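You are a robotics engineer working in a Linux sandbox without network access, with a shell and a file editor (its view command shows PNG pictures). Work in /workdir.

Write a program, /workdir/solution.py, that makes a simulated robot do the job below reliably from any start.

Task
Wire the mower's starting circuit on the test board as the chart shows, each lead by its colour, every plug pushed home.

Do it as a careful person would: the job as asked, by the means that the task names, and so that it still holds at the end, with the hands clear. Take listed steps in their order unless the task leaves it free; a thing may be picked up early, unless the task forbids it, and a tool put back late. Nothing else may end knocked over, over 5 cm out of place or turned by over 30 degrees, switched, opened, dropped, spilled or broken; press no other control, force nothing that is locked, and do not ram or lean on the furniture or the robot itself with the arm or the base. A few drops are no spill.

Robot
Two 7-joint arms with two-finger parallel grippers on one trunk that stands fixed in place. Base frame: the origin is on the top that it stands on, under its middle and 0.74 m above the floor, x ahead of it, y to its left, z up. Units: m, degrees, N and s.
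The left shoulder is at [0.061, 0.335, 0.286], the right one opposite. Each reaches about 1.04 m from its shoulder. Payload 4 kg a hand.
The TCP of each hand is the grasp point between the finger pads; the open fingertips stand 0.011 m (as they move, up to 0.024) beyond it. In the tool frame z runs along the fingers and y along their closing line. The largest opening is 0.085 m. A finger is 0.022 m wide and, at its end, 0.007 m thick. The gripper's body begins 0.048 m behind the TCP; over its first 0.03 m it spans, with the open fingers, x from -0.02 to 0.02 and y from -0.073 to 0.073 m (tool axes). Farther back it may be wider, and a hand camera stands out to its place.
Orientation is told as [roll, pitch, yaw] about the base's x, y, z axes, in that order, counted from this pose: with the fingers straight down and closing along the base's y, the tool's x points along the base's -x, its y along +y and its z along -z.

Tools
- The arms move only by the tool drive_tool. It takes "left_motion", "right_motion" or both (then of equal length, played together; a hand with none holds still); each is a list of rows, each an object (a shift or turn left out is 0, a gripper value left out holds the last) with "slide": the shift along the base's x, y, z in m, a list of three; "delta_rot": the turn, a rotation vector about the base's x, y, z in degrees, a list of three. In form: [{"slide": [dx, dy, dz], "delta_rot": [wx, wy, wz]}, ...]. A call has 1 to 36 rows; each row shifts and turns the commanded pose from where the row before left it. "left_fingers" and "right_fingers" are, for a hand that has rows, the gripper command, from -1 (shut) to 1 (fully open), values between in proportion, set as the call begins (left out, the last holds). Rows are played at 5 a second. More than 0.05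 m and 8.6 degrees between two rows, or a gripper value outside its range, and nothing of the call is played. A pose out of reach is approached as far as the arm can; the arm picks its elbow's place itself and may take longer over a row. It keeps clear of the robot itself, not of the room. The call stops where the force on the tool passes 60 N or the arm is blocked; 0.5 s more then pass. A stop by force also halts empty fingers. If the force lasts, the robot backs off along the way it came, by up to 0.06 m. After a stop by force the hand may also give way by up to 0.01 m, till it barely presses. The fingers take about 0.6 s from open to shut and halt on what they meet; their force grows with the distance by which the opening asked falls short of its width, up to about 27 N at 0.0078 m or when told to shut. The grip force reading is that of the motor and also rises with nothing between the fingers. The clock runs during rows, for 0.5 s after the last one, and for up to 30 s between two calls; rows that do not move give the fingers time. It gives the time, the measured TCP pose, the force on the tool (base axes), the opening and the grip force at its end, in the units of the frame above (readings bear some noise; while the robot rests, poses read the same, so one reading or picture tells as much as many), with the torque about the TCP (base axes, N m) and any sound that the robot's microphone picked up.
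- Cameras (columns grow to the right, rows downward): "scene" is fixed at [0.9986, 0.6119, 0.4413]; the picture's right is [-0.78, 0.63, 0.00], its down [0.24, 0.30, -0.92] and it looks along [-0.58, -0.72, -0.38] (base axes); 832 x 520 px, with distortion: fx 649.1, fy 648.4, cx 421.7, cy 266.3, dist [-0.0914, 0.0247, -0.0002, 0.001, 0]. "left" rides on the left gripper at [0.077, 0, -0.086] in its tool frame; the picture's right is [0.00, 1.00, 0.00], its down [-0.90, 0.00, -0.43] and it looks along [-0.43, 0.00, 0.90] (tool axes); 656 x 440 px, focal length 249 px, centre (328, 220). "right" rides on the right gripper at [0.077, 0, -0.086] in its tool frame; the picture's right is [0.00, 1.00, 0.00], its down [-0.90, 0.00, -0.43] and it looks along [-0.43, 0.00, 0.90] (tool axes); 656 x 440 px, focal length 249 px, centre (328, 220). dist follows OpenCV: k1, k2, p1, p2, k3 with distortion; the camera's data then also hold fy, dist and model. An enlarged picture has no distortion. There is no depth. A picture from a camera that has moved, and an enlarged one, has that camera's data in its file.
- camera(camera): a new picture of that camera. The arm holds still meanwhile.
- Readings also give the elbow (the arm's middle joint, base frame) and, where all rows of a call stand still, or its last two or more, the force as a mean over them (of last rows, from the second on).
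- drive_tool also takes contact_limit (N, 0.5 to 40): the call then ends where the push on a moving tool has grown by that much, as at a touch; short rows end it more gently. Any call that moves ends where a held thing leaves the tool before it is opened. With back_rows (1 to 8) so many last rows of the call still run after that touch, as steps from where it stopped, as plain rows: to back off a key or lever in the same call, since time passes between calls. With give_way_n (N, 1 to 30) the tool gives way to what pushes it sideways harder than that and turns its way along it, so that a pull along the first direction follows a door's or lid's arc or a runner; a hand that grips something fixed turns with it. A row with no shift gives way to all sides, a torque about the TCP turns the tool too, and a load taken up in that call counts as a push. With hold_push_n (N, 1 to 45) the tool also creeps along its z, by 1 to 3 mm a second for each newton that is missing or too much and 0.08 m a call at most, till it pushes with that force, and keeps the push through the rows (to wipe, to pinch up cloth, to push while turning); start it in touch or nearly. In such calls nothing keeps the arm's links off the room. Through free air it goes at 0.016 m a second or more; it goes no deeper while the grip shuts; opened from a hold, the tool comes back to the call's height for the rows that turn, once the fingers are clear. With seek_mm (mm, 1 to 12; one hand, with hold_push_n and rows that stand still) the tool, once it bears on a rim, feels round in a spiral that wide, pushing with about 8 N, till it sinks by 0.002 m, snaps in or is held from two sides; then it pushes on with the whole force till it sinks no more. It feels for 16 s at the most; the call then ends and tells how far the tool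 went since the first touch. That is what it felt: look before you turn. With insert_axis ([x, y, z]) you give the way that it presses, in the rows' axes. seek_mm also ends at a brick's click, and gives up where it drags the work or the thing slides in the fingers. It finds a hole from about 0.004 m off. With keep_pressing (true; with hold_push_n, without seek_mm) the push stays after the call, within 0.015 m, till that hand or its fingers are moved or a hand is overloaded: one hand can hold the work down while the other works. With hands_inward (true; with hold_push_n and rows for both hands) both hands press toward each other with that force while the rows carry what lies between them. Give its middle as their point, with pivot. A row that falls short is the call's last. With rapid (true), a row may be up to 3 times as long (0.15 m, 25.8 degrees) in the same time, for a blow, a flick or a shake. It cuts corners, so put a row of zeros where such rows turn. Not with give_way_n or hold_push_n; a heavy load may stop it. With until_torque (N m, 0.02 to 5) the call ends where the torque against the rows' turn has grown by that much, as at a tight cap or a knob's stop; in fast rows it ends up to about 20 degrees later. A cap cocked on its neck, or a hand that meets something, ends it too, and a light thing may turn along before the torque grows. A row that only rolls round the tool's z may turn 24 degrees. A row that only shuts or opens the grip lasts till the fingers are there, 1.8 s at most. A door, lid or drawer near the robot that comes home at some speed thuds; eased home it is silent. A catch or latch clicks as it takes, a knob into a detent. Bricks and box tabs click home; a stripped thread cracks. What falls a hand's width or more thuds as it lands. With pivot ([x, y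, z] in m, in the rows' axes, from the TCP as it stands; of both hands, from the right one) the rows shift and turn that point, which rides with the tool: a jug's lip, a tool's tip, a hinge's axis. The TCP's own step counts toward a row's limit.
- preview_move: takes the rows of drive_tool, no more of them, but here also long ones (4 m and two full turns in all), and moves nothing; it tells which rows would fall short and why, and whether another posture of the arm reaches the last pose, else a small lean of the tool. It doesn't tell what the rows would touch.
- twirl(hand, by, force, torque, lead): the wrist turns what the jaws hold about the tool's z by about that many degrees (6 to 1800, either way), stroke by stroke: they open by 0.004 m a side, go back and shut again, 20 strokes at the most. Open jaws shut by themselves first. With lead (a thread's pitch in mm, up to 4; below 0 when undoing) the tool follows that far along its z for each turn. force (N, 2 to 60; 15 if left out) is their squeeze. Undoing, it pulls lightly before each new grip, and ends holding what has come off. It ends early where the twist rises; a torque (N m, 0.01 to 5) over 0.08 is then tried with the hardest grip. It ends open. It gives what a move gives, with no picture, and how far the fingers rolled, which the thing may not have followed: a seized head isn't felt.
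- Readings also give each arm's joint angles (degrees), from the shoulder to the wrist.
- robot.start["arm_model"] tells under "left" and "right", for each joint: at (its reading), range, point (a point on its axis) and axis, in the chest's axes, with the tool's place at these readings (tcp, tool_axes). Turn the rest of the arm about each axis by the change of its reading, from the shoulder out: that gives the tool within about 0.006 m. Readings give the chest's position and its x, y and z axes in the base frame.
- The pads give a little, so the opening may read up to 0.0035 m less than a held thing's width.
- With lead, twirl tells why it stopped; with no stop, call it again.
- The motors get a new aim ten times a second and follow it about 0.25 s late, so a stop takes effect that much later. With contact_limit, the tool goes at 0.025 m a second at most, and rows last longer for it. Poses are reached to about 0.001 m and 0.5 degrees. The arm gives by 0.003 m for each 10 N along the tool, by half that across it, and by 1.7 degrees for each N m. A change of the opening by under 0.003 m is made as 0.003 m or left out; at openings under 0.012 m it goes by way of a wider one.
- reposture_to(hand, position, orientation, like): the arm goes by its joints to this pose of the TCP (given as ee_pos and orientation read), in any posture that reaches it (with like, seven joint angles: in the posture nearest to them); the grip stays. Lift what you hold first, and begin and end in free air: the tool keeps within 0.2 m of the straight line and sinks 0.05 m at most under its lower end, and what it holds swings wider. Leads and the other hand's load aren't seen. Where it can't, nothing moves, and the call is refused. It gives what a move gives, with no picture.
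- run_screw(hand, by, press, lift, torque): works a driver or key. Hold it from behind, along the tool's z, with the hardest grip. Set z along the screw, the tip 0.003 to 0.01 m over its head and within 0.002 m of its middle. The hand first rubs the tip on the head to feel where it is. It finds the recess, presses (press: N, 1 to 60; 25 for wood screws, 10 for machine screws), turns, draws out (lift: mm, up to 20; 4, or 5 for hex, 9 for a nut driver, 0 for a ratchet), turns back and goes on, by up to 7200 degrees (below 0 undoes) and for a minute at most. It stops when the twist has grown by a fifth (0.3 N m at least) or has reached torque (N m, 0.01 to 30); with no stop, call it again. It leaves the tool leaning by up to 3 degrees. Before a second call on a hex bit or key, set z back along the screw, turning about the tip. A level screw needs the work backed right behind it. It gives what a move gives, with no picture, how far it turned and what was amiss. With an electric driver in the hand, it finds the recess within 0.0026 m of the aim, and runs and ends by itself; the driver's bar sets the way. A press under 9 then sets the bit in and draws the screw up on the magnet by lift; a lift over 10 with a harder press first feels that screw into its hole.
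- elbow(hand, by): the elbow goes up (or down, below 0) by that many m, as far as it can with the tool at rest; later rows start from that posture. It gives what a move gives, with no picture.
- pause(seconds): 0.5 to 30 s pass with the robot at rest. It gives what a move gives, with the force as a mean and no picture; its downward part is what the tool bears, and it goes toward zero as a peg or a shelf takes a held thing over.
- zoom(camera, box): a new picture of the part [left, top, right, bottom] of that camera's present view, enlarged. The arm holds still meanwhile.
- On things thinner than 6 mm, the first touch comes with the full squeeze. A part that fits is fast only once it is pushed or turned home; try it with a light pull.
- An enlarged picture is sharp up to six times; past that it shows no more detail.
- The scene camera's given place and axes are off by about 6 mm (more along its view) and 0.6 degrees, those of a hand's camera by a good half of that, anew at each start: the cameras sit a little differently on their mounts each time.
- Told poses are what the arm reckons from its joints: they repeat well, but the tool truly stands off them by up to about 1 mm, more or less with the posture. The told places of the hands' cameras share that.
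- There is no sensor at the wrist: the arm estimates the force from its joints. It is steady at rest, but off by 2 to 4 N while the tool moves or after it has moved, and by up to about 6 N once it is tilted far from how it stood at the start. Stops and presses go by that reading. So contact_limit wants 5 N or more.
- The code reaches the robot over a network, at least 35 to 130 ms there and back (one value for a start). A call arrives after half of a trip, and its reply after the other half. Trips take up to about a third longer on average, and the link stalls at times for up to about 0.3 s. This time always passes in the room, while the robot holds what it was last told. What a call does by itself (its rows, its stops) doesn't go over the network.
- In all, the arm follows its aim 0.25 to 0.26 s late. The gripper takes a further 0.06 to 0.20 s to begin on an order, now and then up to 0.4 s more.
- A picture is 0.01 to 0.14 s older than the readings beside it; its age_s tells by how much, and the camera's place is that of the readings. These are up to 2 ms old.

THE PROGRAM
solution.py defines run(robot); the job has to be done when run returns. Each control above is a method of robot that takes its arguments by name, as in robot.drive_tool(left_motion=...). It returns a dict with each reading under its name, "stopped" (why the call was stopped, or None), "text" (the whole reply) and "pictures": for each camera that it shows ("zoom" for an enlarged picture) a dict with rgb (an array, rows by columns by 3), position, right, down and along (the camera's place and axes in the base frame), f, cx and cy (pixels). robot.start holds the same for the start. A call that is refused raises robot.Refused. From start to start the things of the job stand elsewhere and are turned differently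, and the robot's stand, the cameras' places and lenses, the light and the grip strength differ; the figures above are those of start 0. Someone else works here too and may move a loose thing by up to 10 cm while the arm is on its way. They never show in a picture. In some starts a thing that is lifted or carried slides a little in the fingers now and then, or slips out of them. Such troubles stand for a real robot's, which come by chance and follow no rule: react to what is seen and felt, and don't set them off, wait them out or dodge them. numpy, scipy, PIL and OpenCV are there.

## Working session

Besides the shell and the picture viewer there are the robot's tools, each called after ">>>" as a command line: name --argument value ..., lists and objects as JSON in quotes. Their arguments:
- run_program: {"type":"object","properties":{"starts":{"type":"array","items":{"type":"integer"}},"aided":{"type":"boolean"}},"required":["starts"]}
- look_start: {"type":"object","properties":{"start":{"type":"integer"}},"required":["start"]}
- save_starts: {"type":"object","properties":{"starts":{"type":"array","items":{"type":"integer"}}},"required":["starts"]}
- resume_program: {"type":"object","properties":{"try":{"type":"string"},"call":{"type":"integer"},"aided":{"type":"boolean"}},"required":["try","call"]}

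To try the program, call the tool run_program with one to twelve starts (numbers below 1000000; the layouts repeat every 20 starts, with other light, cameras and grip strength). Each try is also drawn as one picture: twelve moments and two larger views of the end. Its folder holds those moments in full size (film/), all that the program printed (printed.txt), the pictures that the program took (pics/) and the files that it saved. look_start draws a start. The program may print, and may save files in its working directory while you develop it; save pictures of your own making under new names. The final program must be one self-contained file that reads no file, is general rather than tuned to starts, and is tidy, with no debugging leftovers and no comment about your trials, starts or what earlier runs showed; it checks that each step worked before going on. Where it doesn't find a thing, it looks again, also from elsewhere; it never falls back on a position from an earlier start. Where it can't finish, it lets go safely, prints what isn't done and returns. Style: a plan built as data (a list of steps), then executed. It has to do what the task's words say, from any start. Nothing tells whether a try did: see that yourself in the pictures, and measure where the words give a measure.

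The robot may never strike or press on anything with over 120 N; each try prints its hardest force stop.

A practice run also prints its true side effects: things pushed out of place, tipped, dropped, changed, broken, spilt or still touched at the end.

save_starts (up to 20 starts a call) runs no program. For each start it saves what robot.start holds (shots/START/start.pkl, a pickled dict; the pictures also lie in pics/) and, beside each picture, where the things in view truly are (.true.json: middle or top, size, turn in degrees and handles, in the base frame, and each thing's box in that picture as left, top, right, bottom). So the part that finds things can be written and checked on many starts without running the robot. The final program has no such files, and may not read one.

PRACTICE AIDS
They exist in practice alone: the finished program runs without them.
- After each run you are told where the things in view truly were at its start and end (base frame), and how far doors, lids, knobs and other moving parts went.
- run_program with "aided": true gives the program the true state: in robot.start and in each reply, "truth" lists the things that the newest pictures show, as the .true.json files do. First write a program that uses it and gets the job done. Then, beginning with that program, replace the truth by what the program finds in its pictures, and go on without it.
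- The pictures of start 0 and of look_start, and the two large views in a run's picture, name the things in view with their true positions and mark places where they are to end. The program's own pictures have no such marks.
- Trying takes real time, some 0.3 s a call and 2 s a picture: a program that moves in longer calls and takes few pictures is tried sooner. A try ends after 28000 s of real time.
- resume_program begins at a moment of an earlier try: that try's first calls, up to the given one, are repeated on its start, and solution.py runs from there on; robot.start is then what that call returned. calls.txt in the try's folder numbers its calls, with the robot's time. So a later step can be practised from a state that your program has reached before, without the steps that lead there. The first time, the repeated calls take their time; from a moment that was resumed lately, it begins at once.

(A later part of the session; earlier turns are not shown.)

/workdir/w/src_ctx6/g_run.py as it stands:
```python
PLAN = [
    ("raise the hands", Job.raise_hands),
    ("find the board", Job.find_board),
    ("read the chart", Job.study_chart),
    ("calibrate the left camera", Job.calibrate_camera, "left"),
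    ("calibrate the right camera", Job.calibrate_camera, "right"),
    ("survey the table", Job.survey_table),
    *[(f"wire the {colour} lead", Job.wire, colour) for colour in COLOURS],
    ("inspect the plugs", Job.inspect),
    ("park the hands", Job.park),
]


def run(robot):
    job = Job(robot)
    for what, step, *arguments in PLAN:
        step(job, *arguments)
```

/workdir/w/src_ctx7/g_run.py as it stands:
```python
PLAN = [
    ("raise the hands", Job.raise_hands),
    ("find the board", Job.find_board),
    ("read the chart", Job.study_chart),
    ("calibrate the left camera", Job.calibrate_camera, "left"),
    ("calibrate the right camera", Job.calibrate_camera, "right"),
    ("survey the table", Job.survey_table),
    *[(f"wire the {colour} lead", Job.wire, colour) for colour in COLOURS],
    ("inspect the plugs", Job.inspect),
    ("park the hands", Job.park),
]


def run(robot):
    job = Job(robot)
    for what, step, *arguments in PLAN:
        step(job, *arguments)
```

```bash
cd /workdir; cat src/f_job.py src/g_run.py
```

```text
# ---------------------------------------------------------------------------------------------
# The job
# ---------------------------------------------------------------------------------------------

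AREAS = [  # where plugs are sought, as corners in the board's frame: left, right, middle, far left, far right
    ((-0.2, 0.17), (0.25, 0.52)), ((-0.2, -0.52), (0.25, -0.17)), ((-0.2, -0.2), (0.25, 0.2)),
    ((-0.2, 0.5), (0.25, 0.74)), ((-0.2, -0.74), (0.25, -0.5))]
SURE = 0.62  # the least score of a plug in an enlarged picture


def distinct(plugs, least):
    """Of the plugs with at least this score, the best one at each place, the surest first."""
    kept = []
    for plug in sorted(plugs, key=lambda plug: -plug.score):
        if plug.score > least and all(np.linalg.norm(plug.middle - better.middle) > 0.01 for better in kept):
            kept.append(plug)
    return kept


class Job:
    """The steps of the job and what they have found out."""

    def __init__(self, robot):
        self.rig = Rig(robot)
        self.room = self.rig.room
        self.stations = []  # what the hands' cameras saw of the labels
        self.wiring = {}  # colour: its two sockets
        self.table = None
        self.sightings = {colour: [] for colour in COLOURS}  # where each lead's loose plugs were last seen
        self.failures = dict.fromkeys(COLOURS, 0)
        self.doubted = set()  # the sockets whose plugs may not be home
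        self.blocked = set()  # the sockets where something has kept a plug from going home
        self.inspected = False  # whether nothing has been handled since the plugs were last looked at

    def raise_hands(self):
        for hand in HANDS:
            self.rig.shift(hand, UP * max(0.0, 0.34 - self.rig.pose(hand)[0][2]), step=0.03, opening=OPEN)

    def find_board(self):
        """Guesses from the scene camera where the board is and makes sure of it from above."""
        rig = self.rig
        for attempt in range(2):
            scene = View(rig.call("camera", camera="scene")["pictures"]["scene"])
            for _, guess in guess_board(scene):
                place = placed(guess, grid([-0.13, 0.13], [-0.25, 0.25], [0.05]))
                try:
                    hand = rig.look_at(place, 0.42)
                except Trouble:
                    continue
                board, score = match_board(rig.picture(hand, place, 0.08), guess)
                note("board", guess, board, score)
                if score > 0.5:
                    self.room.board = board
                    return
            for hand in HANDS:
                rig.park(hand)
        raise Trouble("the board wasn't found")

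    def study_chart(self):
        """Finds the chart behind the board and reads which sockets each lead joins."""
        rig, room, seen, rotations = self.rig, self.room, {}, []
        near = np.r_[placed(room.board, [-0.2, 0, 0])[:2], room.board[2]]
        for attempt in range(7):
            places = grid([-0.3, 0, 0.3], [0, 0.15, 0.3])
            if seen:
                unread = [place for name, place in CHART_TERMINALS.items() if name not in seen]
                places = np.r_[places * [0.6, 1], np.resize(unread or places, (27, 2)) + np.tile(span(0.02, 0.02), 9)[:, None]]
            facing = spin(2, near[2]) @ spin(1, 45 * DEG) @ UP
            hand = rig.look_at(placed(near, on_chart(*places.T)), 0.5, toward=facing, unlike=rotations[-2:] if attempt > 1 else [])
            rotations.append(rig.pose(hand)[1])
            chart, score = find_chart(rig.picture(hand), near, (0.12, 0.25), 20 * DEG, 0.005)
            note("chart", near, chart, score)
            if score < 0.35 and not seen:
                continue
            near = chart if score > 0.35 else near
            view = rig.picture(hand, placed(near, on_chart(*grid([-0.21, 0.21], [0, 0.3]).T)), 0.02)
            near = find_chart(view, near, (0.018, 0.03), 4 * DEG, 0.002)[0]
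            seen.update(read_chart(view, near))
            room.chart = near if seen else None
            wiring = {colour: [name for name in seen if seen[name] == colour] for colour in COLOURS}
            note(room.chart, len(seen))
            if all(len(sockets) == 2 for sockets in wiring.values()):
                self.wiring = wiring
                return
        raise Trouble("the chart couldn't be read")

    def calibrate_camera(self, hand):
        """Measures the sockets' labels from several sides, which gives the board's pose and the camera's mount."""
        rig, room, rotations = self.rig, self.room, []
        halves = [[name for name in SOCKETS if SOCKETS[name][1] * side > 0] for side in (1, -1)]
        own = placed(room.board, [SOCKETS[name] for name in halves[HANDS.index(hand)]])
        for side in np.radians([0, 90, 180, 270, 45, 225, 315]):
            rig.look_at(own, 0.23, [hand], unit(heading(side) + 1.7 * UP), rotations[-2:])
            rotations.append(rig.pose(hand)[1])
            pictures = []
            for names in halves:
                labels = placed(room.board, label_edges(names)[0])
                if rig.lens_shows(hand, labels).mean() > 0.6:
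                    view = rig.picture(hand, labels, 0.02)
                    board, score = match_near(view, room.board, names)
                    note("labels", hand, score, board - room.board)
                    if score > 0.5:
                        pictures.append((view, measure_labels(view, board)))
            if pictures:
                self.stations.append((hand, pictures))
            if sum(name == hand for name, _ in self.stations) >= 4:
                board, mounts, _ = calibrate(room.board, rig.mounts, self.stations)
                self.stations = [(name, [(view, measure_labels(view, board, 0.001)) for view, _ in pictures])
                                 for name, pictures in self.stations]
                room.board, rig.mounts, miss = calibrate(board, mounts, self.stations)
                note("calibrated", room.board, rig.mounts, miss)
                if miss < 0.5:
                    return
        raise Trouble(f"the {hand} camera couldn't be calibrated")

    # ---- finding a lead ----

    def search(self, low, high, colours, toward=UP):
        """Looks at the table between two corners in the board's frame and gives the plugs there, by colour."""
        rig, room, spotted = self.rig, self.room, {colour: [] for colour in colours}
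        place = placed(room.board, grid(*np.linspace(low, high, 4).T, [0.0]))
        hand = rig.look_at(place[room.tall_things(place, "left") > 0], 0.38, toward=toward)
        view = rig.picture(hand)
        steep = np.linalg.norm((self.table.points - view.eye)[..., :2], axis=-1) < 1.3 * view.eye[2]
        self.table.update(view, room.in_sight(view, hand, self.table.points) & steep)
        counts = np.ceil(np.subtract(high, low) / 0.25)
        size = np.subtract(high, low) / counts
        for corner in low + size * grid(*map(np.arange, counts)):
            points = raster(room.board, corner - 0.04, corner + size + 0.04, 0.001)
            view = rig.picture(hand, points[::20, ::20].reshape(-1, 3), 0.015)
            allowed = np.zeros(points.shape[:2], bool)
            inner = points[35:-35, 35:-35]
            allowed[35:-35, 35:-35] = room.in_sight(view, hand, inner) & (inner[..., 2] < 0.02)
            for colour in colours:
                spotted[colour] += spot_plugs(view, colour, points, allowed, 4)
        return {colour: distinct([self.confirm(hand, colour, plug) for plug in distinct(plugs, 0.52)[:4]], SURE)
                for colour, plugs in spotted.items()}

    def confirm(self, hand, colour, plug):
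        """The plug that was spotted, as an enlarged picture shows it."""
        view = self.rig.picture(hand, plug.middle, 0.05)
        spotted = spot_near(view, colour, self.room.board, plug.middle, 0.008, 1)[0]
        fitted = fit_plug([view], colour, spotted, spin(2, bearing(spotted.axis)), (0.002, 0.001, 0.0005, 0.08, 0.04))
        dev_found(self, colour, plug, spotted, fitted)
        return fitted._replace(score=spotted.score if fitted.score > 0.2 else 0.0)

    def survey_table(self):
        """Maps the table on both sides of the board and notes where the leads lie."""
        self.table = Table(self.room.board)
        for low, high in AREAS[:2]:
            for colour, plugs in self.search(low, high, COLOURS).items():
                self.sightings[colour] = distinct(self.sightings[colour] + plugs, SURE)[:2]

    def locate(self, colour):
        """The lead's loose plugs, as far as they are found: sought where they were last seen and then all round."""
        anchors, areas, plugs = [self.room.socket(name) for name in self.seated(colour)], list(AREAS), []
        attempt = self.failures[colour]
        centres = anchors + [plug.middle for plug in self.sightings[colour]]
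        if centres:
            centre = relative(self.room.board, np.array(centres))[:, :2].mean(0)
            areas = [area for area in areas if box_distance(centre, *area) < (0.25 if anchors else 1)]
            areas.sort(key=lambda area: box_distance(centre, *area))
        if self.sightings[colour]:
            seen = relative(self.room.board, np.array(centres[len(anchors):]))[:, :2].mean(0)
            areas.insert(0, (seen - 0.12, seen + 0.12))
        for low, high in areas:
            toward = unit(UP + 0.5 * min(attempt, 1) * heading(self.room.board[2] + 2.2 * (attempt - 1)))
            try:
                plugs = distinct(plugs + self.search(low, high, [colour], toward)[colour], SURE)
            except Trouble:
                continue
            ends = anchors or [plug.middle for plug in plugs[:1]]
            plugs = [plug for plug in plugs if np.linalg.norm(plug.middle - ends[0]) < self.length(colour)]
            plugs = plugs[:2 - len(anchors)]
            if len(plugs + anchors) == 2:
                break
        if not plugs:
            raise Stuck("no loose plug of it was found")
        self.sightings[colour] = plugs
        return plugs

    # ---- wiring ----

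    def seated(self, colour):
        return [name for name in self.wiring[colour] if name in self.room.plugged]

    def length(self, colour):
        return np.linalg.norm(np.subtract(*[SOCKETS[name] for name in self.wiring[colour]])) + LEAD_SPARE

    def planner(self, colour, partner):
        return Planner(self.rig, self.table, colour, self.length(colour), partner, min(0.6 * self.failures[colour], 2.5))

    def partner_of(self, colour, socket):
        """The state of the lead's plug in its other socket, if it is there."""
        return next((upright(self.room.socket(name)) for name in self.seated(colour) if name != socket), None)

    @contextmanager
    def grasp(self, move, colour):
        """A hand's work on a plug, which ends with the plug set down and the hand clear, come what may."""
        if move.hand is None:
            raise Stuck("no way was found to handle its plug")
        note("move", move.hand, round(move.cost, 1), dev_state(move.states[GRIPPED]), dev_state(move.states[-1]))
        grasp, self.inspected = Grasp(self.rig, move, colour), False
        try:
            yield grasp
        finally:
            grasp.let_go()

    def is_done(self, colour):
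        return len(self.seated(colour)) == 2 and not self.doubted & set(self.wiring[colour])

    def wire(self, colour):
        """Puts both plugs of this lead home in their sockets. Where a plug stays out of reach, it lays the lead out anew."""
        stuck, measured = 0, []
        for _ in range(12):
            dev_checkpoint(self)
            try:
                if self.rig.sounds["pop"]:
                    self.inspect()
                if self.is_done(colour):
                    return
                known, measured = measured, []
                if self.doubted & set(self.wiring[colour]):
                    self.mend(colour, min(self.doubted & set(self.wiring[colour])))
                elif stuck >= 3:
                    self.lay_out(colour, known)
                    stuck = 0
                else:
                    stuck = 0 if self.advance(colour, known or self.locate(colour)) else stuck + 1
            except Askew as trouble:
                note("TROUBLE", trouble)
                measured = distinct([trouble.plug._replace(score=2)] + self.sightings[colour], 0)[:2 - len(self.seated(colour))]
            except Trouble as trouble:
                note("TROUBLE", trouble)
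                self.failures[colour] += 1
                stuck = stuck + 1.5 * isinstance(trouble, Stuck) if stuck < 3 else 1.5
                dev_failure(self)
        if not self.is_done(colour):
            raise Trouble("it took too many attempts")

    def tasks(self, colour, plugs):
        """What could be done next: a plug's state, its socket, its planner and the cost of what that leaves to do."""
        free = [name for name in self.wiring[colour] if name not in self.room.plugged]
        if len(free) == 1:
            return [(state_of(plugs[0]), free[0], self.planner(colour, self.partner_of(colour, free[0])), 0.0)]
        tasks = []
        for plug, mate in zip(plugs, plugs[::-1]):
            for socket, last in (free, free[::-1]):
                later = self.planner(colour, upright(self.room.socket(socket)))
                rest = later.trailing(state_of(mate))
                dragged = np.linalg.norm(rest[:3] - mate.middle)
                gap = box_distance(relative(self.room.board, rest[:3]), *BOARD_BOXES[0][:2])
                cost = min(later.ease(rest, last), 5) + 15 * dragged + 12 * crowding(max(gap - 0.02, 0), 0.05)
                planner = self.planner(colour, None if mate is plug else state_of(mate))
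                tasks.append((state_of(plug), socket, planner, cost + planner.chance(1)[0]))
        return sorted(tasks, key=lambda task: task[3])

    def advance(self, colour, plugs):
        """Puts one more plug of the lead into its socket, or lays it where that can be done. Tells which."""
        least, move, socket = np.inf, NO_MOVE, None
        tasks = self.tasks(colour, plugs)
        for direct, toll, floor in ((True, 0.0, 1.0), (False, 1.0, 4.5)):
            for state, name, planner, later in tasks:
                if later + floor < least:
                    option = planner.to_socket(state, name) if direct else planner.to_spot(state, name)
                    note("   option", name, direct, round(later, 1), round(option.cost, 1), option.hand)
                    if option.cost + later + toll < least:
                        least, move, socket = option.cost + later + toll, option, name if direct else None
        with self.grasp(move, colour) as grasp:
            grasp.take()
            grasp.carry()
            if socket is None:
                self.lay_down(grasp)
            else:
                self.seat(grasp, socket)
        dev_seated(self, grasp, socket)
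        return socket is not None

    def lay_down(self, grasp):
        end = grasp.move.states[-1]
        grasp.lower(end)
        self.sightings[grasp.colour] = [Plug(1, end[:3] - back * heading(end[3]), heading(end[3])) for back in (0, 0.1)]

    def note_outcome(self, socket, outcome):
        """Notes how the plug in this socket stands; unless that is "home" or "gone", it stays in doubt."""
        (self.room.plugged.discard if outcome == "gone" else self.room.plugged.add)(socket)
        (self.doubted.discard if outcome in ("home", "gone") else self.doubted.add)(socket)

    def seat(self, grasp, socket):
        """Plugs the held plug in. Where it won't go home, it is pulled out and the socket is swept of cords."""
        for _ in range(2):
            hole = grasp.enter(socket, socket in self.blocked)
            pose = grasp.pose_for(hole + UP * (PLUG_FACE + 0.004), -UP)
            self.doubted.add(socket)
            outcome = grasp.gauge(hole) if grasp.push_in(hole) else grasp.push_home(hole)
            if outcome == "home":
                return self.note_outcome(socket, outcome)
            if outcome == "gone":
                raise Trouble(f"its plug isn't felt in {socket}")
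            self.blocked.add(socket)
            grasp.pull_out(hole, pose)
            self.note_outcome(socket, "gone")
        raise Trouble(f"its plug doesn't go home in {socket}")

    def mend(self, colour, socket):
        """Feels a plug that may not be home and pushes it again. If that doesn't do, it draws the plug out."""
        self.room.plugged.discard(socket)
        outcome, hole = "unsure", self.room.socket(socket)
        try:
            with self.grasp(self.planner(colour, self.partner_of(colour, socket)).to_standing(socket), colour) as grasp:
                grasp.reach()
                outcome = grasp.gauge(hole)
                if outcome == "proud":
                    outcome = grasp.push_home(hole)
        finally:
            self.note_outcome(socket, outcome)
        if outcome == "proud":
            self.blocked.add(socket)
            self.draw_out(colour, socket)

    def draw_out(self, colour, socket):
        """Pulls the plug out of this socket and lays it on the table, with the whole lead if that is loose."""
        state, planner = upright(self.room.socket(socket)), self.planner(colour, self.partner_of(colour, socket))
        self.room.plugged.discard(socket)
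        outcome = "unsure"
        try:
            move = planner.to_spot(state, socket) if planner.anchored else planner.lay_out(state, self.wiring[colour])
            with self.grasp(move, colour) as grasp:
                grasp.take()
                outcome = "gone"
                grasp.carry()
                self.lay_down(grasp)
        finally:
            self.note_outcome(socket, outcome)

    def lay_out(self, colour, known):
        """Lifts the whole lead by a plug that can be reached and lays it out on bare table."""
        for socket in self.seated(colour):
            return self.draw_out(colour, socket)
        plugs, planner = known or self.locate(colour), self.planner(colour, None)
        with self.grasp(best_move(planner.lay_out(state_of(plug), self.wiring[colour]) for plug in plugs), colour) as grasp:
            grasp.take()
            grasp.carry()
            self.lay_down(grasp)

    def inspect(self):
        """Looks at the plugs in the board from up to three sides, and doubts those that no picture shows in place.
        After a pop that this doesn't account for, it doubts them all."""
        rig, room = self.rig, self.room
        if self.inspected and not rig.sounds["pop"]:
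            return
        unseen, popped = {name: colour for colour in COLOURS for name in self.seated(colour)}, rig.sounds.pop("pop", 0)
        for side in np.radians([0, 40, -40]):
            homes = {name: Plug(0, room.socket(name) + UP * PLUG_FACE, -UP) for name in unseen}
            if homes:
                toward = unit(heading(room.board[2] + side) + 0.7 * UP)
                hand = rig.look_at(np.array([home.middle for home in homes.values()]), 0.33, toward=toward)
            for name, home in homes.items():
                view = rig.picture(hand, plug_ends(home), 0.02)
                plug = fit_plug([view], unseen[name], home, np.eye(3)[:, [2, 0, 1]], (0.003, 0.0007, 0.0007, 0.02, 0.02))
                dev_inspect(self, view, name, unseen[name], home, plug)
                if plug.score > max(0.38, find_socket(view, room.socket(name))[1] + 0.15):
                    del unseen[name]
        self.doubted |= set(room.plugged if popped and not unseen else unseen)
        self.inspected = True

    def park(self):
        for hand in HANDS:
            self.rig.park(hand)

    def report(self):
        """Prints what isn't done."""
        undone = [colour for colour in COLOURS if not (self.wiring and self.is_done(colour))]
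        for colour in undone:
            print(f"Not done: the {colour} lead isn't known to be home in both its sockets.")
        if not undone:
            print("All four leads are wired as the chart shows.")


# ---------------------------------------------------------------------------------------------
# The plan
# ---------------------------------------------------------------------------------------------

Step = namedtuple("Step", "what action arguments vital", defaults=((), False))
PREPARATION = [
    Step("raise the hands", Job.raise_hands),
    Step("find the board", Job.find_board, vital=True),
    Step("read the chart", Job.study_chart, vital=True),
    *[Step(f"calibrate the {hand} camera", Job.calibrate_camera, (hand,), True) for hand in HANDS],
    Step("survey the table", Job.survey_table, vital=True),
]
ROUND = [  # a step that finds its work done does nothing
    *[Step(f"wire the {colour} lead", Job.wire, (colour,)) for colour in COLOURS],
    Step("inspect the plugs", Job.inspect),
]
PLAN = PREPARATION + 3 * ROUND
ENDING = [Step("park the hands", Job.park, vital=True), Step("report", Job.report)]


def perform(job, step):
    """Does the step, a vital one in up to three goes. Tells whether the plan can go on."""
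    for _ in range(3 if step.vital else 1):
        try:
            step.action(job, *step.arguments)
            return True
        except Exception as error:
            print(f"Couldn't {step.what}: {error}")
    return not step.vital


def run(robot):
    job = Job(robot)
    for step in PLAN:
        if not perform(job, step):
            break
    for step in ENDING:
        perform(job, step)
```

```bash
cd /workdir; cat src/z_dev.py; cat w/sum.sh w/mv.sh
```

```text
# ======== development hooks ========
import pickle, os, time as _time, traceback
np.set_printoptions(precision=4, suppress=True, linewidth=250, legacy="1.25")
DEV_LIMIT = 6
DEV = {"calls": 0, "log": [], "time": 0.0, "tag": "", "truth": {}, "found": []}


def _fmt(x):
    if isinstance(x, (float, np.floating)):
        return f"{x:.4g}"
    return str(x)


def note(*a):
    with open("notes.txt", "a") as f:
        f.write(f"[{DEV['calls']} t{DEV['time']:.0f}] " + " ".join(_fmt(x) for x in a) + "\n")


_call = Rig.call


def _logged(self, name, **arguments):
    DEV["calls"] += 1
    try:
        reply = _call(self, name, **arguments)
    except Trouble as e:
        note("REFUSED", name, str(e)[:300])
        raise
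    DEV["time"] = reply.get("time", DEV["time"])
    hand = arguments.get("hand") or arguments.get("camera") or ("left" if "left_motion" in arguments else "right")
    if reply.get("pictures"):
        DEV["truth"] = reply.get("truth") or []
        import inspect
        tag = "/".join(f.function for f in inspect.stack()[1:4] if f.function not in ("picture", "<listcomp>"))
        pic = list(reply["pictures"].values())[0]
        entry = dict(call=DEV["calls"], tag=tag, hand=hand, picture=pic, truth=reply.get("truth"), board=self.room.board,
                     mount=self.mounts.get(hand), pose=self.pose(hand) if hand != "scene" else None,
                     opening=self.opening(hand) if hand != "scene" else None, extra=DEV["tag"])
        if hand != "scene":
            p, R = self.pose(hand); lens = self.lenses[hand]
            pic = {**pic, "position": p + R @ lens["position"], **{n: R @ lens[n] for n in ("right", "down", "along")}}
        entry["picture"] = {**pic, "rgb": cv2.imencode(".png", np.asarray(pic["rgb"]))[1]}
        with open("log.pkl", "ab") as f:
            pickle.dump(entry, f)
    else:
        with open("moves.txt", "a") as f:
            like = np.round(np.array(arguments["like"]) - reply[hand + "_joint angles"]) if "like" in arguments else ""
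            extra = {k: v for k, v in reply.items() if not k.startswith(("left_", "right_", "chest")) and k not in ("text", "pictures", "truth", "time", "stopped")}
            f.write(f"{DEV['calls']} t{DEV['time']} {name[:5]} {hand} {reply.get(hand+'_ee_pos')} {reply.get(hand+'_orientation')} F{reply.get(hand+'_ft_force')} op {reply.get(hand+'_opening')} {reply.get(hand+'_finger_force')} q{reply.get(hand+'_joint angles')} {like} {reply['stopped'] or ''} {extra or ''}\n")
    return reply


Rig.call = _logged


def checkpoint(job, name):
    robot, job.rig.robot = job.rig.robot, None
    stations, job.stations = job.stations, []
    with open(f"state_{DEV['calls']}.pkl", "wb") as f:
        pickle.dump((name, _plain(job)), f)
    job.rig.robot, job.stations = robot, stations


def _plain(job):
    rig = dict(job.rig.__dict__)
    rig["told"] = {k: v for k, v in rig["told"].items() if k != "pictures"}
    rig["arms"] = {h: a.__dict__ for h, a in rig["arms"].items()}
    rig["room"] = rig["room"].__dict__
    d = {**{k: v for k, v in job.__dict__.items() if k not in ("rig", "room")}, "rig": rig}
    d["table"] = job.table and {**job.table.__dict__, "points": None}
    d["sightings"] = {c: [tuple(p) for p in v] for c, v in job.sightings.items()}
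    return d


def revive(path, robot=None):
    name, d = pickle.load(open(path, "rb"))
    def make(cls, fields):
        o = cls.__new__(cls); o.__dict__.update(fields); return o
    rig = make(Rig, d["rig"])
    rig.arms = {h: make(Arm, a) for h, a in rig.arms.items()}
    rig.room, rig.robot = make(Room, rig.room), robot
    if not isinstance(rig.__dict__.get("sounds"), Counter): rig.sounds = Counter()
    d.setdefault("doubted", d.get("proud", set())); d.setdefault("inspected", False)
    if d.get("table"):
        table = Table(d["table"]["board"]); table.__dict__.update({k: v for k, v in d["table"].items() if v is not None}); d["table"] = table
    d["sightings"] = {c: [Plug(*p) for p in v] for c, v in (d.get("sightings") or {}).items()} if isinstance(d.get("sightings"), dict) else {}
    return name, make(Job, {**d, "rig": rig, "room": rig.room})


def run(robot):
    first = 0
    if robot.start["time"] < 1:
        job = Job(robot)
    else:
        path = open("/workdir/resume.txt").read().strip()
        first, job = revive(path, robot)
        DEV["base"] = sum(job.failures.values())
        DEV["calls"] = int(path.split("_")[-1][:-4])
    for i, (what, step, arguments, vital) in enumerate(PLAN + ENDING):
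        if i < first:
            continue
        DEV["step"] = i
        checkpoint(job, i)
        t, c = _time.time(), DEV["calls"]
        if i < 11 or i >= len(PLAN): note("==", what)
        try:
            step(job, *arguments)
        except Trouble as e:
            print("TROUBLE in", what, e); note("TROUBLE", e)
        except DevAbort:
            print("aborted in", what)
            break
        except Exception:
            print(traceback.format_exc()[-900:]); note(traceback.format_exc())
            break
        if DEV["calls"] > c: note("took", round(_time.time() - t), "s real")
    print("plugged", len(job.room.plugged), "doubted", job.doubted, "failures", list(job.failures.values()))


class DevAbort(BaseException):
    pass


def dev_failure(job):
    if sum(job.failures.values()) > DEV.get("base", 0) + DEV_LIMIT:
        raise DevAbort()


def dev_checkpoint(job):
    checkpoint(job, DEV["step"])


def true_plugs(truth, colour):
    out = []
    for t in truth or []:
        if t["name"] == colour + " plug":
            tilt = t.get("tilt", 0) * DEG
            out.append((np.array(t["centre"]), heading(np.array((t["yaw"] - 90) * DEG)) * np.sin(tilt) + UP * np.cos(tilt), t))
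    return out


def dev_compare(grasp, what, plug):
    T = true_plugs(DEV["truth"], grasp.colour)
    centre = plug.middle + 0.004 * plug.axis
    extra = ""
    if T:
        c, u, t = min(T, key=lambda t: np.linalg.norm(t[0] - centre))
        y = grasp.rig.pose(grasp.hand)[1][:, 1]
        frame = np.c_[plug.axis, y, np.cross(plug.axis, y)]
        extra = f"err(along,y,w) {np.round((centre - c) @ frame * 1000, 1)} tilt {np.degrees(np.arccos(abs(plug.axis[2]))):.1f} true tilt {t.get('tilt')} yaw {t['yaw']} z {c[2]}"
    note("  ", what, round(float(plug.score), 2), extra)


def dev_found(job, colour, plug, spotted, fitted):
    T = true_plugs(DEV["truth"], colour)
    err = min([np.linalg.norm(t[0] - fitted.middle - 0.004 * fitted.axis) for t in T], default=1)
    note("   found", colour, "TRUE" if err < 0.01 else "FALSE", round(float(plug.score), 2), round(float(spotted.score), 2), round(float(fitted.score), 2),
         np.round(relative(job.room.board, fitted.middle), 3).tolist(), round(float(bearing(fitted.axis)) / DEG), round(1000 * err, 1))


def dev_height(job, name, colour):
    home = job.room.socket(name) + UP * 0.011
    T = [t[0] - home for t in true_plugs(DEV["truth"], colour)]
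    return np.round(1000 * min(T, key=np.linalg.norm)) if T else None


def dev_seated(job, grasp, socket):
    if socket and DEV["truth"]:
        job.rig.picture(grasp.hand)
        note("SEATED", socket, dev_height(job, socket, grasp.colour))


def dev_inspect(job, view, name, colour, home, plug):
    note("inspect", name, round(float(plug.score), 2), np.round(1000 * (plug.middle - home.middle), 1), "socket", round(float(find_socket(view, job.room.socket(name))[1]), 2),
         "true", dev_height(job, name, colour))


def dev_state(s):
    return np.r_[np.round(s[:3], 3), np.round(s[3:7] / DEG), s[7]].tolist()


_gauge = Grasp.gauge


def _forced(self, hole):
    outcome = _gauge(self, hole)
    if os.path.exists("/workdir/force.txt") and not DEV.get("forced", {}).get(tuple(np.round(hole, 2))):
        DEV.setdefault("forced", {})[tuple(np.round(hole, 2))] = True
        return "proud"
    return outcome


Grasp.gauge = _forced
#!/bin/bash
# compact story of a run
grep -E "== wire|\] move|TROUBLE|SEATED|peck|in\?|pressed|pinch|REFUSED" $1/notes.txt | sed -E 's/^\[([0-9]+) t[0-9]+\] +/\1 /' | python3 -c "
import sys,re
for l in sys.stdin:
    c,r=l.strip().split(' ',1)
    if r.startswith('=='): print('\n'+r,end='')
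    elif r.startswith('move'):
        a,b=[eval(x) for x in re.findall(r'\[[^]]*\]',r)]; print(f'\n {c} {r.split()[1][0]} {r.split()[2]} ({a[5]:.0f},{a[6]:.0f},{a[7]*1000:.0f})'+(f' lay {b[:2]} {b[3]:.0f}' if b[4]<60 else f' dir {b[3]:.0f}'),end='')
    elif r.startswith('peck'): print(' p%.1f'%float(r.split()[-1]),end='')
    elif r.startswith('in?'): s=r.split(); print(f' in({s[1][0]},{float(s[2]):.1f},{float(s[-1]):.0f})',end='')
    elif r.startswith('pressed'): s=r.split(); print(f' P{s[1]}{s[2][0]}',end='')
    elif r.startswith('pinch'): print(f' n{float(r.split()[1])*1000:.1f}',end='')
    else: print(f' | {c} '+r.replace('TROUBLE','!').replace('SEATED ','').replace('.','')[:70],end='')
print()"
#!/bin/bash
awk -v a=$2 -v b=$3 '$1>=a && $1<=b' $1/moves.txt | sed -E 's/q\[[^]]*\]//; s/\{?"(left|right) joints allow[^]]*\]//; s/ t[0-9.]+ / /; s/stopped( in row [0-9]+)? \([a-z]+ hand\)://; s/; the commanded pose[^{,]*//; s/, as far along.*call//' | cut -c1-${4:-170}
```

```bash
cd /workdir; w/sum.sh runs/023_start408; grep -n "load" runs/023_start408/notes.txt | head -60 | cut -c1-150
```

```text
== wire the yellow lead
 74 r 2.8 (15,180,0) dir -15 p7.2 in(T,7.1,1) P22s n6.6 | 114 solenoid COIL [-0 -0  0]
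 119 l 3.8 (23,180,0) dir 75 p2.5 P10- in(T,7.4,3) P22- n7.7 P32- n2.8 | 177 ! its plug isn't felt in switch START
 177 r 0.2 (60,0,0) dir 330 | 178 ! the left arm didn't get there (stopped (left hand): the arm was bloc
 178 r 0.2 (60,0,0) dir 315 | 179 ! the left arm didn't get there (stopped (left hand): the arm was bloc
 179 r 0.1 (60,0,0) dir 15 | 180 ! the left arm didn't get there (stopped (left hand): the force on the
 180 r 0.2 (60,180,0) dir 30 n0.0 | 206 ! no way was found to handle its plug | 210 ! no way was found to handle its plug
 210 r 4 (37,180,0) lay [0.373, -0.579] 270 | 269 ! no loose plug of it was found
57:[103 t207]       load [0. 0. 0.] [0. 0. 0.] 0.0119
58:[104 t210]       load [ 2.1  1.4 13.1] [ 0.4  0.  -3.6] 0.0119
59:[105 t212]       load [-0.7  3.2 12.9] [ 0.2  0.  -8.8] 0.0119
77:[146 t282]       load [0. 0. 0.] [0. 0. 0.] 0.0119
78:[147 t285]       load [-0.6  1.4  5.8] [ 0.2  0.2 -2.5] 0.0119
79:[148 t287]       load [-0.7  0.7  7.9] [-0.3 -0.1 -5.5] 0.0119
84:[150 t289]       load [0. 0. 0.] [0. 0. 0.] 0.0119
85:[151 t292]       load [-1.3  5.6  6.7] [ 0.  -0.1 -0.2] 0.0119
86:[152 t294]       load [-1.2  5.7 12.1] [-0.1 -0.7 -0.6] 0.0119
87:[153 t297]       load [-0.6  4.4 16.8] [-0.1 -1.5 -1.4] 0.0119
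88:[154 t299]       load [-2.1  2.8 19.9] [-0.1 -1.7 -1.8] 0.0115
89:[155 t301]       load [-2.4  4.1 21.6] [-0.1 -1.7 -1.9] 0.0115
90:[156 t302]       load [-0.4  0.9 21.7] [-0.2 -1.6 -2.3] 0.0115
91:[157 t304]       load [ 0.7  0.6 -0.1] [-0.1 -1.4 -2.3] 0.0115
95:[162 t319]       load [0. 0. 0.] [0. 0. 0.] 0.0077
96:[163 t322]       load [-0.3  1.1  6.1] [ 0.3 -1.1 -0.9] 0.0077
97:[164 t324]       load [-1.5  3.8 13.3] [ 0.8 -2.1 -1.4] 0.0077
98:[165 t327]       load [-1.2  4.6 19.7] [ 1.  -2.6 -1.7] 0.0077
99:[166 t330]       load [-0.3  3.1  3. ] [ 1.  -2.2 -1.9] 0.0077
100:[167 t333]       load [-1.   5.3  9.5] [ 0.9 -2.2 -2. ] 0.0077
101:[168 t336]       load [-2.1  7.5 16.4] [ 1.1 -2.5 -2.3] 0.0077
102:[169 t338]       load [-2.6  6.9 22.2] [ 1.  -2.5 -2.5] 0.0077
```

```bash
cd /workdir; for s in 400 401 402 403 407 409 412; do echo "--- $s"; w/sum.sh runs/023_start$s; done
```

```text
--- 400

== wire the yellow lead
 80 r 1.5 (37,180,0) dir -15 p4.9 P10- in(T,8.4,0) P22s n6.7 | 118 solenoid COIL [0 0 0]
 127 l 1.1 (23,180,0) dir 45 p7.7 in(T,6.8,4) P22- n7.3 P32s n6.7 | 180 switch START [ 0 -0  0]
== wire the red lead
 189 r 1.6 (30,180,0) dir 60 p3.6 P10- in(T,7.5,1) P22s n7.3 | 227 battery + [ 0 -0  0]
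 232 l 1.1 (41,0,0) dir 15 | 242 ! its plug lies askew
 242 l 1.2 (48,0,0) dir 0 p7.4 in(T,7.7,1) P22s n6.5 | 277 solenoid IN [0 0 0]
== wire the blue lead
 284 r 1.1 (23,180,0) dir -30 p4.7 P10- in(T,7.8,0) n7.3 P32s n6.7 | 330 solenoid OUT [0 0 0]
 334 r 0.9 (23,180,0) dir -45 | 340 ! its plug lies askew
 340 r 0.8 (30,180,0) dir -45 p6.8 in(T,7.2,0) P22s n6.7 | 375 motor + [ 1 -0  0]
== wire the black lead
 380 r 1.7 (15,180,0) dir -105 p8.2 in(T,8.1,0) P22s n6.7 | 415 battery - [ 0 -0  0]
 420 r 0.7 (0,0,0) lay [0.573, -0.419] -35
 447 r 1.2 (30,180,0) dir -30 p3.6 P10- in(T,9.6,0) P22s n6.7 | 487 motor - [ 0 -0  0]
--- 401

== wire the yellow lead
 83 r 2 (37,180,0) dir -15 p3.5 P10- in(T,8.6,0) P22s n6.8 | 122 solenoid COIL [-0 -0  0]
 129 l 2.6 (30,180,0) dir 45 p-0.8 p0.6 P10- in(T,7.3,1) P22s n6.8 | 171 switch START [ 1 -0  0]
== wire the red lead
 180 r 1.5 (23,180,0) dir 75 p7.8 in(T,8.2,0) P22s n6.8 | 215 battery + [ 0 -0  0]
 224 l 1.1 (41,0,0) dir 15 | 233 ! its plug lies askew
 233 l 1.1 (48,0,0) dir 0 p0.2 P10- p5.0 P10- in(T,8.5,0) P22s n6.0 | 280 solenoid IN [-0 -0  0]
== wire the blue lead
 285 r 1.1 (30,180,0) dir -15 p1.7 P10- in(T,6.0,1) P22s n6.8 | 328 solenoid OUT [-0 -0  0]
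 332 r 0.9 (23,180,0) dir -45 p6.3 in(T,5.9,1) P22s n7.2 | 367 motor + [0 0 0]
== wire the black lead
 373 r 2.2 (15,180,0) dir -45 p8.2 in(T,6.6,1) P22s n7.2 | 408 battery - [ 1 -0  0]
 415 l 3.8 (37,180,0) dir 30 p5.2 P10- in(T,8.8,0) P22- n6.4 P32- n7.5 | 474 motor - [0 0 4]
--- 402

== wire the yellow lead
 73 r 2.3 (15,180,0) dir -30 p7.0 in(T,6.4,2) P22s n6.8 | 108 solenoid COIL [-0  1  0]
 113 l 2.9 (23,180,0) dir 75 p5.7 P10- in(T,10.1,0) P22s n7.2 | 158 switch START [-0  0  0]
== wire the red lead
 167 r 1.4 (23,180,0) dir 30 p5.0 P10- in(T,6.2,0) P22s n7.2 | 205 battery + [-0  0  0]
 210 r 1.7 (23,180,0) dir 0 | 216 ! its plug lies askew
 216 r 1.1 (23,180,0) dir -0 p5.2 P10- in(T,6.9,1) n7.6 P32s n6.8 | 258 solenoid IN [0 1 0]
== wire the blue lead
 264 r 1.5 (-25,0,0) lay [0.373, -0.519] -106
 324 r 0.8 (37,180,0) dir -105 p5.6 P10- in(T,8.0,1) P22s n6.8 | 363 motor + [-19 -63 109]
 375 r 0.1 (60,0,0) dir 285 n0.0 | 419 ! no loose plug of it was found | 453 ! no loose plug of it was found | 497 ! no loose plug of it was found | 533 ! no loose plug of it was found | 568 ! no loose plug of it was found | 612 ! no loose plug of it was found | 648 ! no loose plug of it was found
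--- 403

== wire the yellow lead
 88 r 1.7 (30,180,0) dir -15 p3.5 P10- in(T,7.3,0) P22s n7.2 | 128 solenoid COIL [-0  0  0]
 137 l 1.3 (23,180,0) dir 45 | 144 ! its plug lies askew
 144 l 1 (30,180,0) dir 45 p5.4 P10- in(T,9.4,0) P22s n6.7 | 181 switch START [0 0 0]
== wire the red lead
 190 r 2.1 (23,180,0) dir 75 p6.2 in(T,6.1,1) P22s n6.7 | 228 battery + [0 0 0]
 235 l 1.2 (41,0,0) dir 15 p4.3 P10- in(T,7.8,1) P22s n6.4 | 277 solenoid IN [0 0 0]
== wire the blue lead
 282 r 1 (30,180,0) dir -15 p6.4 in(T,6.1,0) P22s n6.7 | 323 solenoid OUT [0 0 0]
 329 r 1 (23,180,0) dir -45 | 335 ! its plug lies askew
 335 r 0.9 (30,180,0) dir -45 p6.3 in(T,6.8,0) P22s n6.7 | 370 motor + [0 0 0]
== wire the black lead
 376 r 1.6 (15,180,0) dir -90 p4.5 P10- in(T,6.7,2) P22s n7.2 | 413 battery - [0 0 0]
 417 r 2.3 (23,180,0) dir -30 p7.0 in(T,7.3,0) P22s n6.7 | 452 motor - [0 0 0]
--- 407

== wire the yellow lead
 78 r 2.4 (15,180,0) dir -15 p6.4 in(T,6.2,1) P22s n6.5 | 114 solenoid COIL [0 1 0]
 119 r 3.3 (-25,0,0) lay [0.393, -0.419] 37 | 125 ! its plug lies askew
 125 l 1.8 (23,180,0) dir 75 p7.1 in(T,6.2,0) P22s n6.8 | 172 switch START [0 1 0]
== wire the red lead
 182 r 1 (30,180,0) dir 15 p8.7 in(T,8.7,0) P22s n6.5 | 218 battery + [-0  1  0]
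 223 r 1.4 (30,180,0) dir 0 | 230 ! its plug lies askew
 230 r 1 (30,180,0) dir 0 p6.1 in(T,5.7,0) P22s n7.2 | 266 solenoid IN [0 1 0]
== wire the blue lead
 272 l 1.8 (0,0,0) lay [0.371, -0.079] 42
 305 l 2.3 (30,180,0) dir 30 p4.1 P10- in(T,7.4,1) P22- n7.2 P32s n6.5 | 352 solenoid OUT [0 1 0]
 357 l 2.8 (15,180,7) dir 60 p5.3 P10- in(T,7.9,2) n7.6 P32s n6.8 | 404 motor + [0 1 0]
== wire the black lead
 412 r 1.1 (30,180,0) dir 30 p6.9 in(F,6.9,0) P22s n6.8 | 448 battery - [-0  1  1] | 453 ! no way was found to handle its plug | 460 ! no way was found to handle its plug
 460 r 3.2 (23,180,0) lay [0.114, -0.86] 195
 486 r 1.4 (23,180,0) dir 0 p5.5 P10- in(F,8.9,0) P22s n6.8 | 523 battery - [-0  1  0]
 528 r 1.7 (0,0,0) lay [0.194, -0.9] -97
 555 r 2 (23,180,0) dir -30 p7.4 in(T,7.4,0) P22s n6.8 | 592 motor - [0 1 0]
--- 409

== wire the yellow lead
 73 l 2.6 (30,180,0) dir 45 p3.6 P10- in(T,7.9,1) P22s n6.4 | 115 solenoid COIL [0 0 0]
 128 r 4.1 (-40,180,0) lay [0.393, -0.438] 32
 162 r 1.6 (15,180,0) dir 30 | 168 ! its plug lies askew
 168 r 0.5 (23,180,0) dir 15 p6.2 in(T,6.0,0) P22s n7.2 | 203 switch START [ 0 -0  0]
== wire the red lead
 239 r 0.6 (30,180,0) dir -30 p5.8 P10- in(T,6.9,0) P22s n6.4 | 278 battery + [-0 -0  0]
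 289 r 2.1 (15,180,0) dir 60 p4.1 P10- in(T,5.6,1) P22s n5.5 | 331 solenoid IN [ 0 -1  0]
== wire the blue lead
 339 r 1.8 (-25,0,0) lay [0.391, -0.058] 81
 369 l 2.2 (30,180,0) dir 30 p6.4 in(T,6.3,0) P22s n6.4 | 410 solenoid OUT [0 0 1]
 423 l 2.7 (-20,180,0) lay [0.292, -0.199] 49 | 430 ! its plug lies askew
 430 l 3 (15,180,7) dir 60 p7.3 in(T,6.9,0) n8.1 P32s n7.2 | 471 motor + [ 0 -0  0]
== wire the black lead
 480 r 1.2 (30,180,0) dir 15 p3.2 P10- p2.2 P10- p2.3 P10- p3.1 P10- in(T,9.2,6) P22- n11.9 P32- n6.4 | 561 battery - [ 95  27 101]
 568 r 1.1 (23,180,0) dir 0 p3.7 P10- in(T,10.2,2) P22- n7.5 P32s n7.2 | 618 motor - [ 0 -0  1]
 633 r 0.2 (60,180,0) dir 330 n0.0 | 666 ! no loose plug of it was found | 685 ! no loose plug of it was found
 685 r 1.7 (48,0,0) lay [0.314, -0.859] -15
 711 r 1.4 (41,0,0) dir -135 p7.2 in(T,7.2,0) P22s n6.4 | 747 battery - [-0 -0  0]
 753 r 2.5 (41,0,0) dir -30 | 760 ! its plug lies askew
 760 r 1.6 (30,180,0) dir -30 p8.1 in(F,8.1,0) P22s n6.4 | 794 motor - [ 0 -0  0]
--- 412

== wire the yellow lead
 91 l 2.9 (37,180,0) dir -105 p2.9 P10- in(T,8.2,0) P22s n6.8 | 129 solenoid COIL [-0  0  0]
 143 l 1.3 (23,180,0) dir 45 p5.3 P10- in(T,9.8,0) P22s n7.2 | 181 switch START [0 0 0]
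== wire the red lead
 190 r 2 (30,180,0) dir 105 p7.3 in(T,7.2,0) P22s n6.8 | 225 battery + [0 0 0]
 230 l 1.2 (23,180,0) dir 30 p5.5 P10- in(T,6.6,1) n8.0 P32s n7.2 | 273 solenoid IN [-0  0  0]
== wire the blue lead
 279 r 1.9 (30,180,0) dir -45 p2.8 P10- p5.7 P10- in(T,9.1,0) P22s n6.4 | 328 motor + [0 0 0] | 336 ! no way was found to handle its plug | 340 ! no way was found to handle its plug
 340 l 3.1 (37,180,0) lay [0.213, 0.461] 135
 374 r 2.7 (48,0,0) dir 150 p7.1 in(T,7.1,0) P22s n6.4 | 412 solenoid OUT [-0  0  0]
 429 r 1.2 (30,180,0) dir -30 | 438 ! its plug lies askew
 438 r 1.6 (23,180,0) dir -60 p5.8 P10- in(T,7.8,1) P22s n4.0 | 475 motor + [0 0 0]
== wire the black lead
 482 l 2.7 (41,0,0) dir 30 p0.4 P10- in(T,7.9,1) P22s n6.8 | 522 battery - [0 0 0]
 527 l 1.6 (30,180,0) dir 30 p6.8 in(T,7.0,1) P22s n7.2 | 562 motor - [0 0 0]
```

```bash
cd /workdir; awk '$1>=150 && $1<=180' runs/023_start408/moves.txt | cut -c1-330
```

```text
151 t291.8 drive left [0.2707, -0.5686, 0.0843] [-0.6, 68.2, 74.5] F[-1.8, 0.7, 9.6] op 0.0119 33.7 q[63.3, 80.0, -6.7, 41.2, -88.9, 33.8, 113.5]   {"left joints allow a turn about the tool's z of": [60.0, -280.0]}
152 t294.4 drive left [0.2706, -0.5692, 0.0839] [-1.3, 68.7, 73.6] F[-1.7, 0.8, 15.0] op 0.0119 33.2 q[63.0, 80.3, -7.3, 41.1, -89.5, 33.9, 115.0]   {"left joints allow a turn about the tool's z of": [60.0, -290.0]}
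153 t297.1 drive left [0.2706, -0.57, 0.0831] [-2.0, 69.6, 73.0] F[-1.1, -0.5, 19.7] op 0.0119 33.9 q[62.7, 80.8, -8.4, 41.1, -90.5, 33.9, 117.1]   {"left joints allow a turn about the tool's z of": [60.0, -290.0]}
154 t299.1 drive left [0.2706, -0.5702, 0.0827] [-2.1, 70.0, 72.8] F[-2.6, -2.1, 22.8] op 0.0115 34.0 q[62.5, 81.1, -8.9, 41.2, -91.1, 33.9, 118.2]   {"left joints allow a turn about the tool's z of": [60.0, -290.0]}
155 t300.8 drive left [0.2706, -0.5702, 0.0826] [-2.1, 70.1, 72.8] F[-2.9, -0.8, 24.5] op 0.0115 34.2 q[62.4, 81.1, -9.0, 41.1, -91.1, 33.9, 118.4]   {"left joints allow a turn about the tool's z of": [60.0, -290.0]}
156 t302.2 drive left [0.2705, -0.5701, 0.0822] [-2.8, 70.3, 72.3] F[-0.9, -4.0, 24.6] op 0.0115 34.1 q[62.3, 81.1, -9.6, 41.6, -91.8, 33.6, 119.7]   {"left joints allow a turn about the tool's z of": [60.0, -290.0]}
157 t304.1 drive left [0.2706, -0.5699, 0.0822] [-2.2, 70.6, 72.8] F[0.2, -4.3, 2.8] op 0.0115 33.7 q[62.0, 81.2, -10.2, 41.6, -91.8, 33.7, 120.1]  stopped in row 4 (left hand): the arm was blocked; the commanded pose is now the measured one {"left joints allow a turn about the tool's z of": [50.0, -290.0], 'stops so far': 1, 's
158 t306.7 drive left [0.2706, -0.5698, 0.0821] [-2.8, 70.9, 72.1] F[-0.6, 1.3, 10.3] op 0.0115 33.8 q[61.9, 81.4, -10.5, 41.6, -91.9, 33.8, 120.8]   {"left joints allow a turn about the tool's z of": [50.0, -290.0], 'stops so far': 1}
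159 t314.3 drive left [0.271, -0.5707, 0.0831] [1.1, 68.8, 75.8] F[0.5, -3.2, -0.3] op 0.0115 34.1 q[62.7, 80.9, -8.4, 39.9, -87.4, 33.9, 113.0]  stopped in row 32 (left hand): the arm was blocked; the commanded pose is now the measured one {"left joints allow a turn about the tool's z of": [60.0, -280.0], 'stops so far': 2, 'st
160 t315.7 drive left [0.2711, -0.5707, 0.0831] [1.1, 68.8, 75.8] F[1.3, -3.7, 0.9] op 0.0224 0.1 q[62.7, 81.0, -8.4, 39.9, -87.4, 33.9, 113.0]   {"left joints allow a turn about the tool's z of": [60.0, -280.0], 'stops so far': 2}
161 t317.7 drive left [0.2698, -0.5732, 0.1052] [1.1, 68.8, 75.8] F[1.3, -4.0, 0.4] op 0.0224 0.0 q[63.1, 78.9, -7.7, 40.2, -85.9, 34.0, 110.0]   {"left joints allow a turn about the tool's z of": [60.0, -280.0], 'stops so far': 2}
162 t319.4 drive left [0.2697, -0.5732, 0.105] [1.1, 68.8, 75.8] F[0.9, -3.8, 0.3] op 0.0077 34.1 q[63.0, 79.0, -7.7, 40.2, -85.9, 34.0, 110.1]   {"left joints allow a turn about the tool's z of": [60.0, -280.0], 'stops so far': 2}
163 t321.8 drive left [0.27, -0.5743, 0.1041] [1.1, 69.4, 75.8] F[0.6, -2.7, 6.4] op 0.0077 33.6 q[62.8, 79.4, -8.4, 39.9, -86.4, 34.0, 111.1]   {"left joints allow a turn about the tool's z of": [60.0, -280.0], 'stops so far': 2}
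164 t324.4 drive left [0.2705, -0.5753, 0.1036] [0.4, 70.0, 75.1] F[-0.6, 0.0, 13.6] op 0.0077 33.8 q[62.6, 79.9, -9.0, 39.6, -86.9, 34.0, 112.3]   {"left joints allow a turn about the tool's z of": [60.0, -280.0], 'stops so far': 2}
165 t327.1 drive left [0.2707, -0.5758, 0.1033] [-0.2, 70.7, 74.5] F[-0.3, 0.8, 20.0] op 0.0077 33.9 q[62.3, 80.3, -9.9, 39.7, -87.7, 33.9, 114.2]   {"left joints allow a turn about the tool's z of": [60.0, -280.0], 'stops so far': 2}
166 t330.2 drive left [0.2707, -0.5754, 0.1031] [-0.7, 71.4, 74.0] F[0.6, -0.7, 3.3] op 0.0077 33.6 q[61.8, 80.5, -11.4, 40.1, -88.3, 33.7, 116.4]  stopped in row 10 (left hand): the arm was blocked; the commanded pose is now the measured one {"left joints allow a turn about the tool's z of": [60.0, -290.0], 'stops so far': 3, '
167 t332.8 drive left [0.2706, -0.5754, 0.103] [-1.4, 71.9, 73.2] F[-0.1, 1.5, 9.8] op 0.0077 34.0 q[61.5, 80.8, -12.0, 40.1, -88.7, 33.8, 117.5]   {"left joints allow a turn about the tool's z of": [60.0, -290.0], 'stops so far': 3}
168 t335.5 drive left [0.2708, -0.5757, 0.1027] [-1.8, 72.5, 72.7] F[-1.2, 3.7, 16.7] op 0.0077 33.5 q[61.3, 81.2, -12.7, 40.0, -89.4, 34.0, 118.9]   {"left joints allow a turn about the tool's z of": [50.0, -290.0], 'stops so far': 3}
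169 t338.1 drive left [0.2707, -0.5757, 0.1025] [-2.7, 73.3, 71.8] F[-1.7, 3.1, 22.5] op 0.0077 34.4 q[60.9, 81.5, -13.7, 40.3, -90.3, 34.0, 121.1]   {"left joints allow a turn about the tool's z of": [50.0, -290.0], 'stops so far': 3}
170 t341.3 drive left [0.2709, -0.5748, 0.1023] [-3.2, 74.1, 71.3] F[0.6, -2.3, 2.8] op 0.0077 34.0 q[60.3, 81.8, -15.2, 40.8, -91.1, 34.0, 123.5]  stopped in row 10 (left hand): the arm was blocked; the commanded pose is now the measured one {"left joints allow a turn about the tool's z of": [50.0, -290.0], 'stops so far': 4, '
171 t349.1 drive left [0.2738, -0.5827, 0.1514] [-3.8, 74.1, 70.8] F[1.5, -4.9, 0.1] op 0.0073 33.6 q[61.2, 78.0, -12.9, 39.5, -86.9, 34.1, 115.1]   {"left joints allow a turn about the tool's z of": [60.0, -290.0], 'stops so far': 4}
172 t350.8 drive left [0.2737, -0.5821, 0.1512] [-3.8, 74.0, 70.8] F[1.0, -5.3, -1.4] op 0.022 0.0 q[61.1, 77.8, -13.0, 39.9, -87.0, 34.0, 115.4]   {"left joints allow a turn about the tool's z of": [60.0, -290.0], 'stops so far': 4}
173 t354.2 drive left [0.2699, -0.5719, 0.0984] [-3.7, 74.0, 70.9] F[1.2, -4.4, 1.3] op 0.022 0.5 q[59.7, 81.8, -16.9, 42.0, -91.1, 33.4, 125.5]   {"left joints allow a turn about the tool's z of": [50.0, -300.0], 'stops so far': 4}
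174 t355.0 drive left [0.2703, -0.5716, 0.099] [-3.9, 74.0, 70.8] F[0.7, -4.5, 1.2] op 0.022 0.5 q[59.7, 81.8, -16.9, 42.0, -91.0, 33.4, 125.4]   {"left joints allow a turn about the tool's z of": [50.0, -300.0], 'stops so far': 4}
175 t356.5 drive left [0.2702, -0.5721, 0.0997] [-4.5, 74.0, 70.1] F[2.1, -5.4, 2.4] op 0.0028 31.9 q[59.7, 81.7, -16.9, 42.0, -91.0, 33.4, 125.5]   {"left joints allow a turn about the tool's z of": [50.0, -300.0], 'stops so far': 4}
176 t357.9 drive left [0.2707, -0.5718, 0.0992] [-4.4, 74.0, 70.2] F[2.4, -3.8, 0.3] op 0.022 0.0 q[59.6, 81.8, -16.9, 42.0, -91.0, 33.4, 125.5]   {"left joints allow a turn about the tool's z of": [50.0, -300.0], 'stops so far': 4}
177 t362.1 drive left [0.2882, -0.506, 0.1778] [-4.5, 74.0, 70.0] F[2.1, -4.6, -0.3] op 0.022 0.0 q[52.3, 67.5, -19.4, 62.6, -95.9, 34.6, 134.1]   {"left joints allow a turn about the tool's z of": [40.0, -310.0], 'stops so far': 4}
178 t365.2 repos left [0.5223, -0.287, 0.1583] [36.5, 59.9, 119.5] F[-15.0, -10.8, 3.6] op 0.0245 6.0 q[25.3, 64.1, -17.3, 65.9, -69.6, 49.2, 100.6] [ -4. -10.   3.  -1.  -2.   1.  -0.] stopped (left hand): the arm was blocked (hand on something outside); the commanded pose is now the measured one {'stops so far': 5, 'stopped (l
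179 t367.3 repos left [0.4887, -0.2231, 0.1664] [42.2, 47.8, 120.4] F[-17.5, -22.2, -3.7] op 0.0245 5.5 q[22.4, 58.7, -15.9, 69.9, -57.9, 57.2, 85.0] [-29. -11.   4.  -3.  12.   7. -18.] stopped (left hand): the arm was blocked (hand on something outside); the commanded pose is now the measured one {'stops so far': 6, 'stopped (
180 t369.0 repos left [0.5011, -0.1835, 0.1836] [40.7, 43.6, 120.8] F[4.3, 0.8, 4.2] op 0.0367 0.0 q[19.2, 55.2, -15.8, 70.8, -52.6, 59.6, 78.6] [-28. -11.   5.  -1.  14.  10. -22.] stopped (left hand): the force on the tool passed its limit at 62 N (the readings are from after the stop); the commanded pose is now the measured o
```

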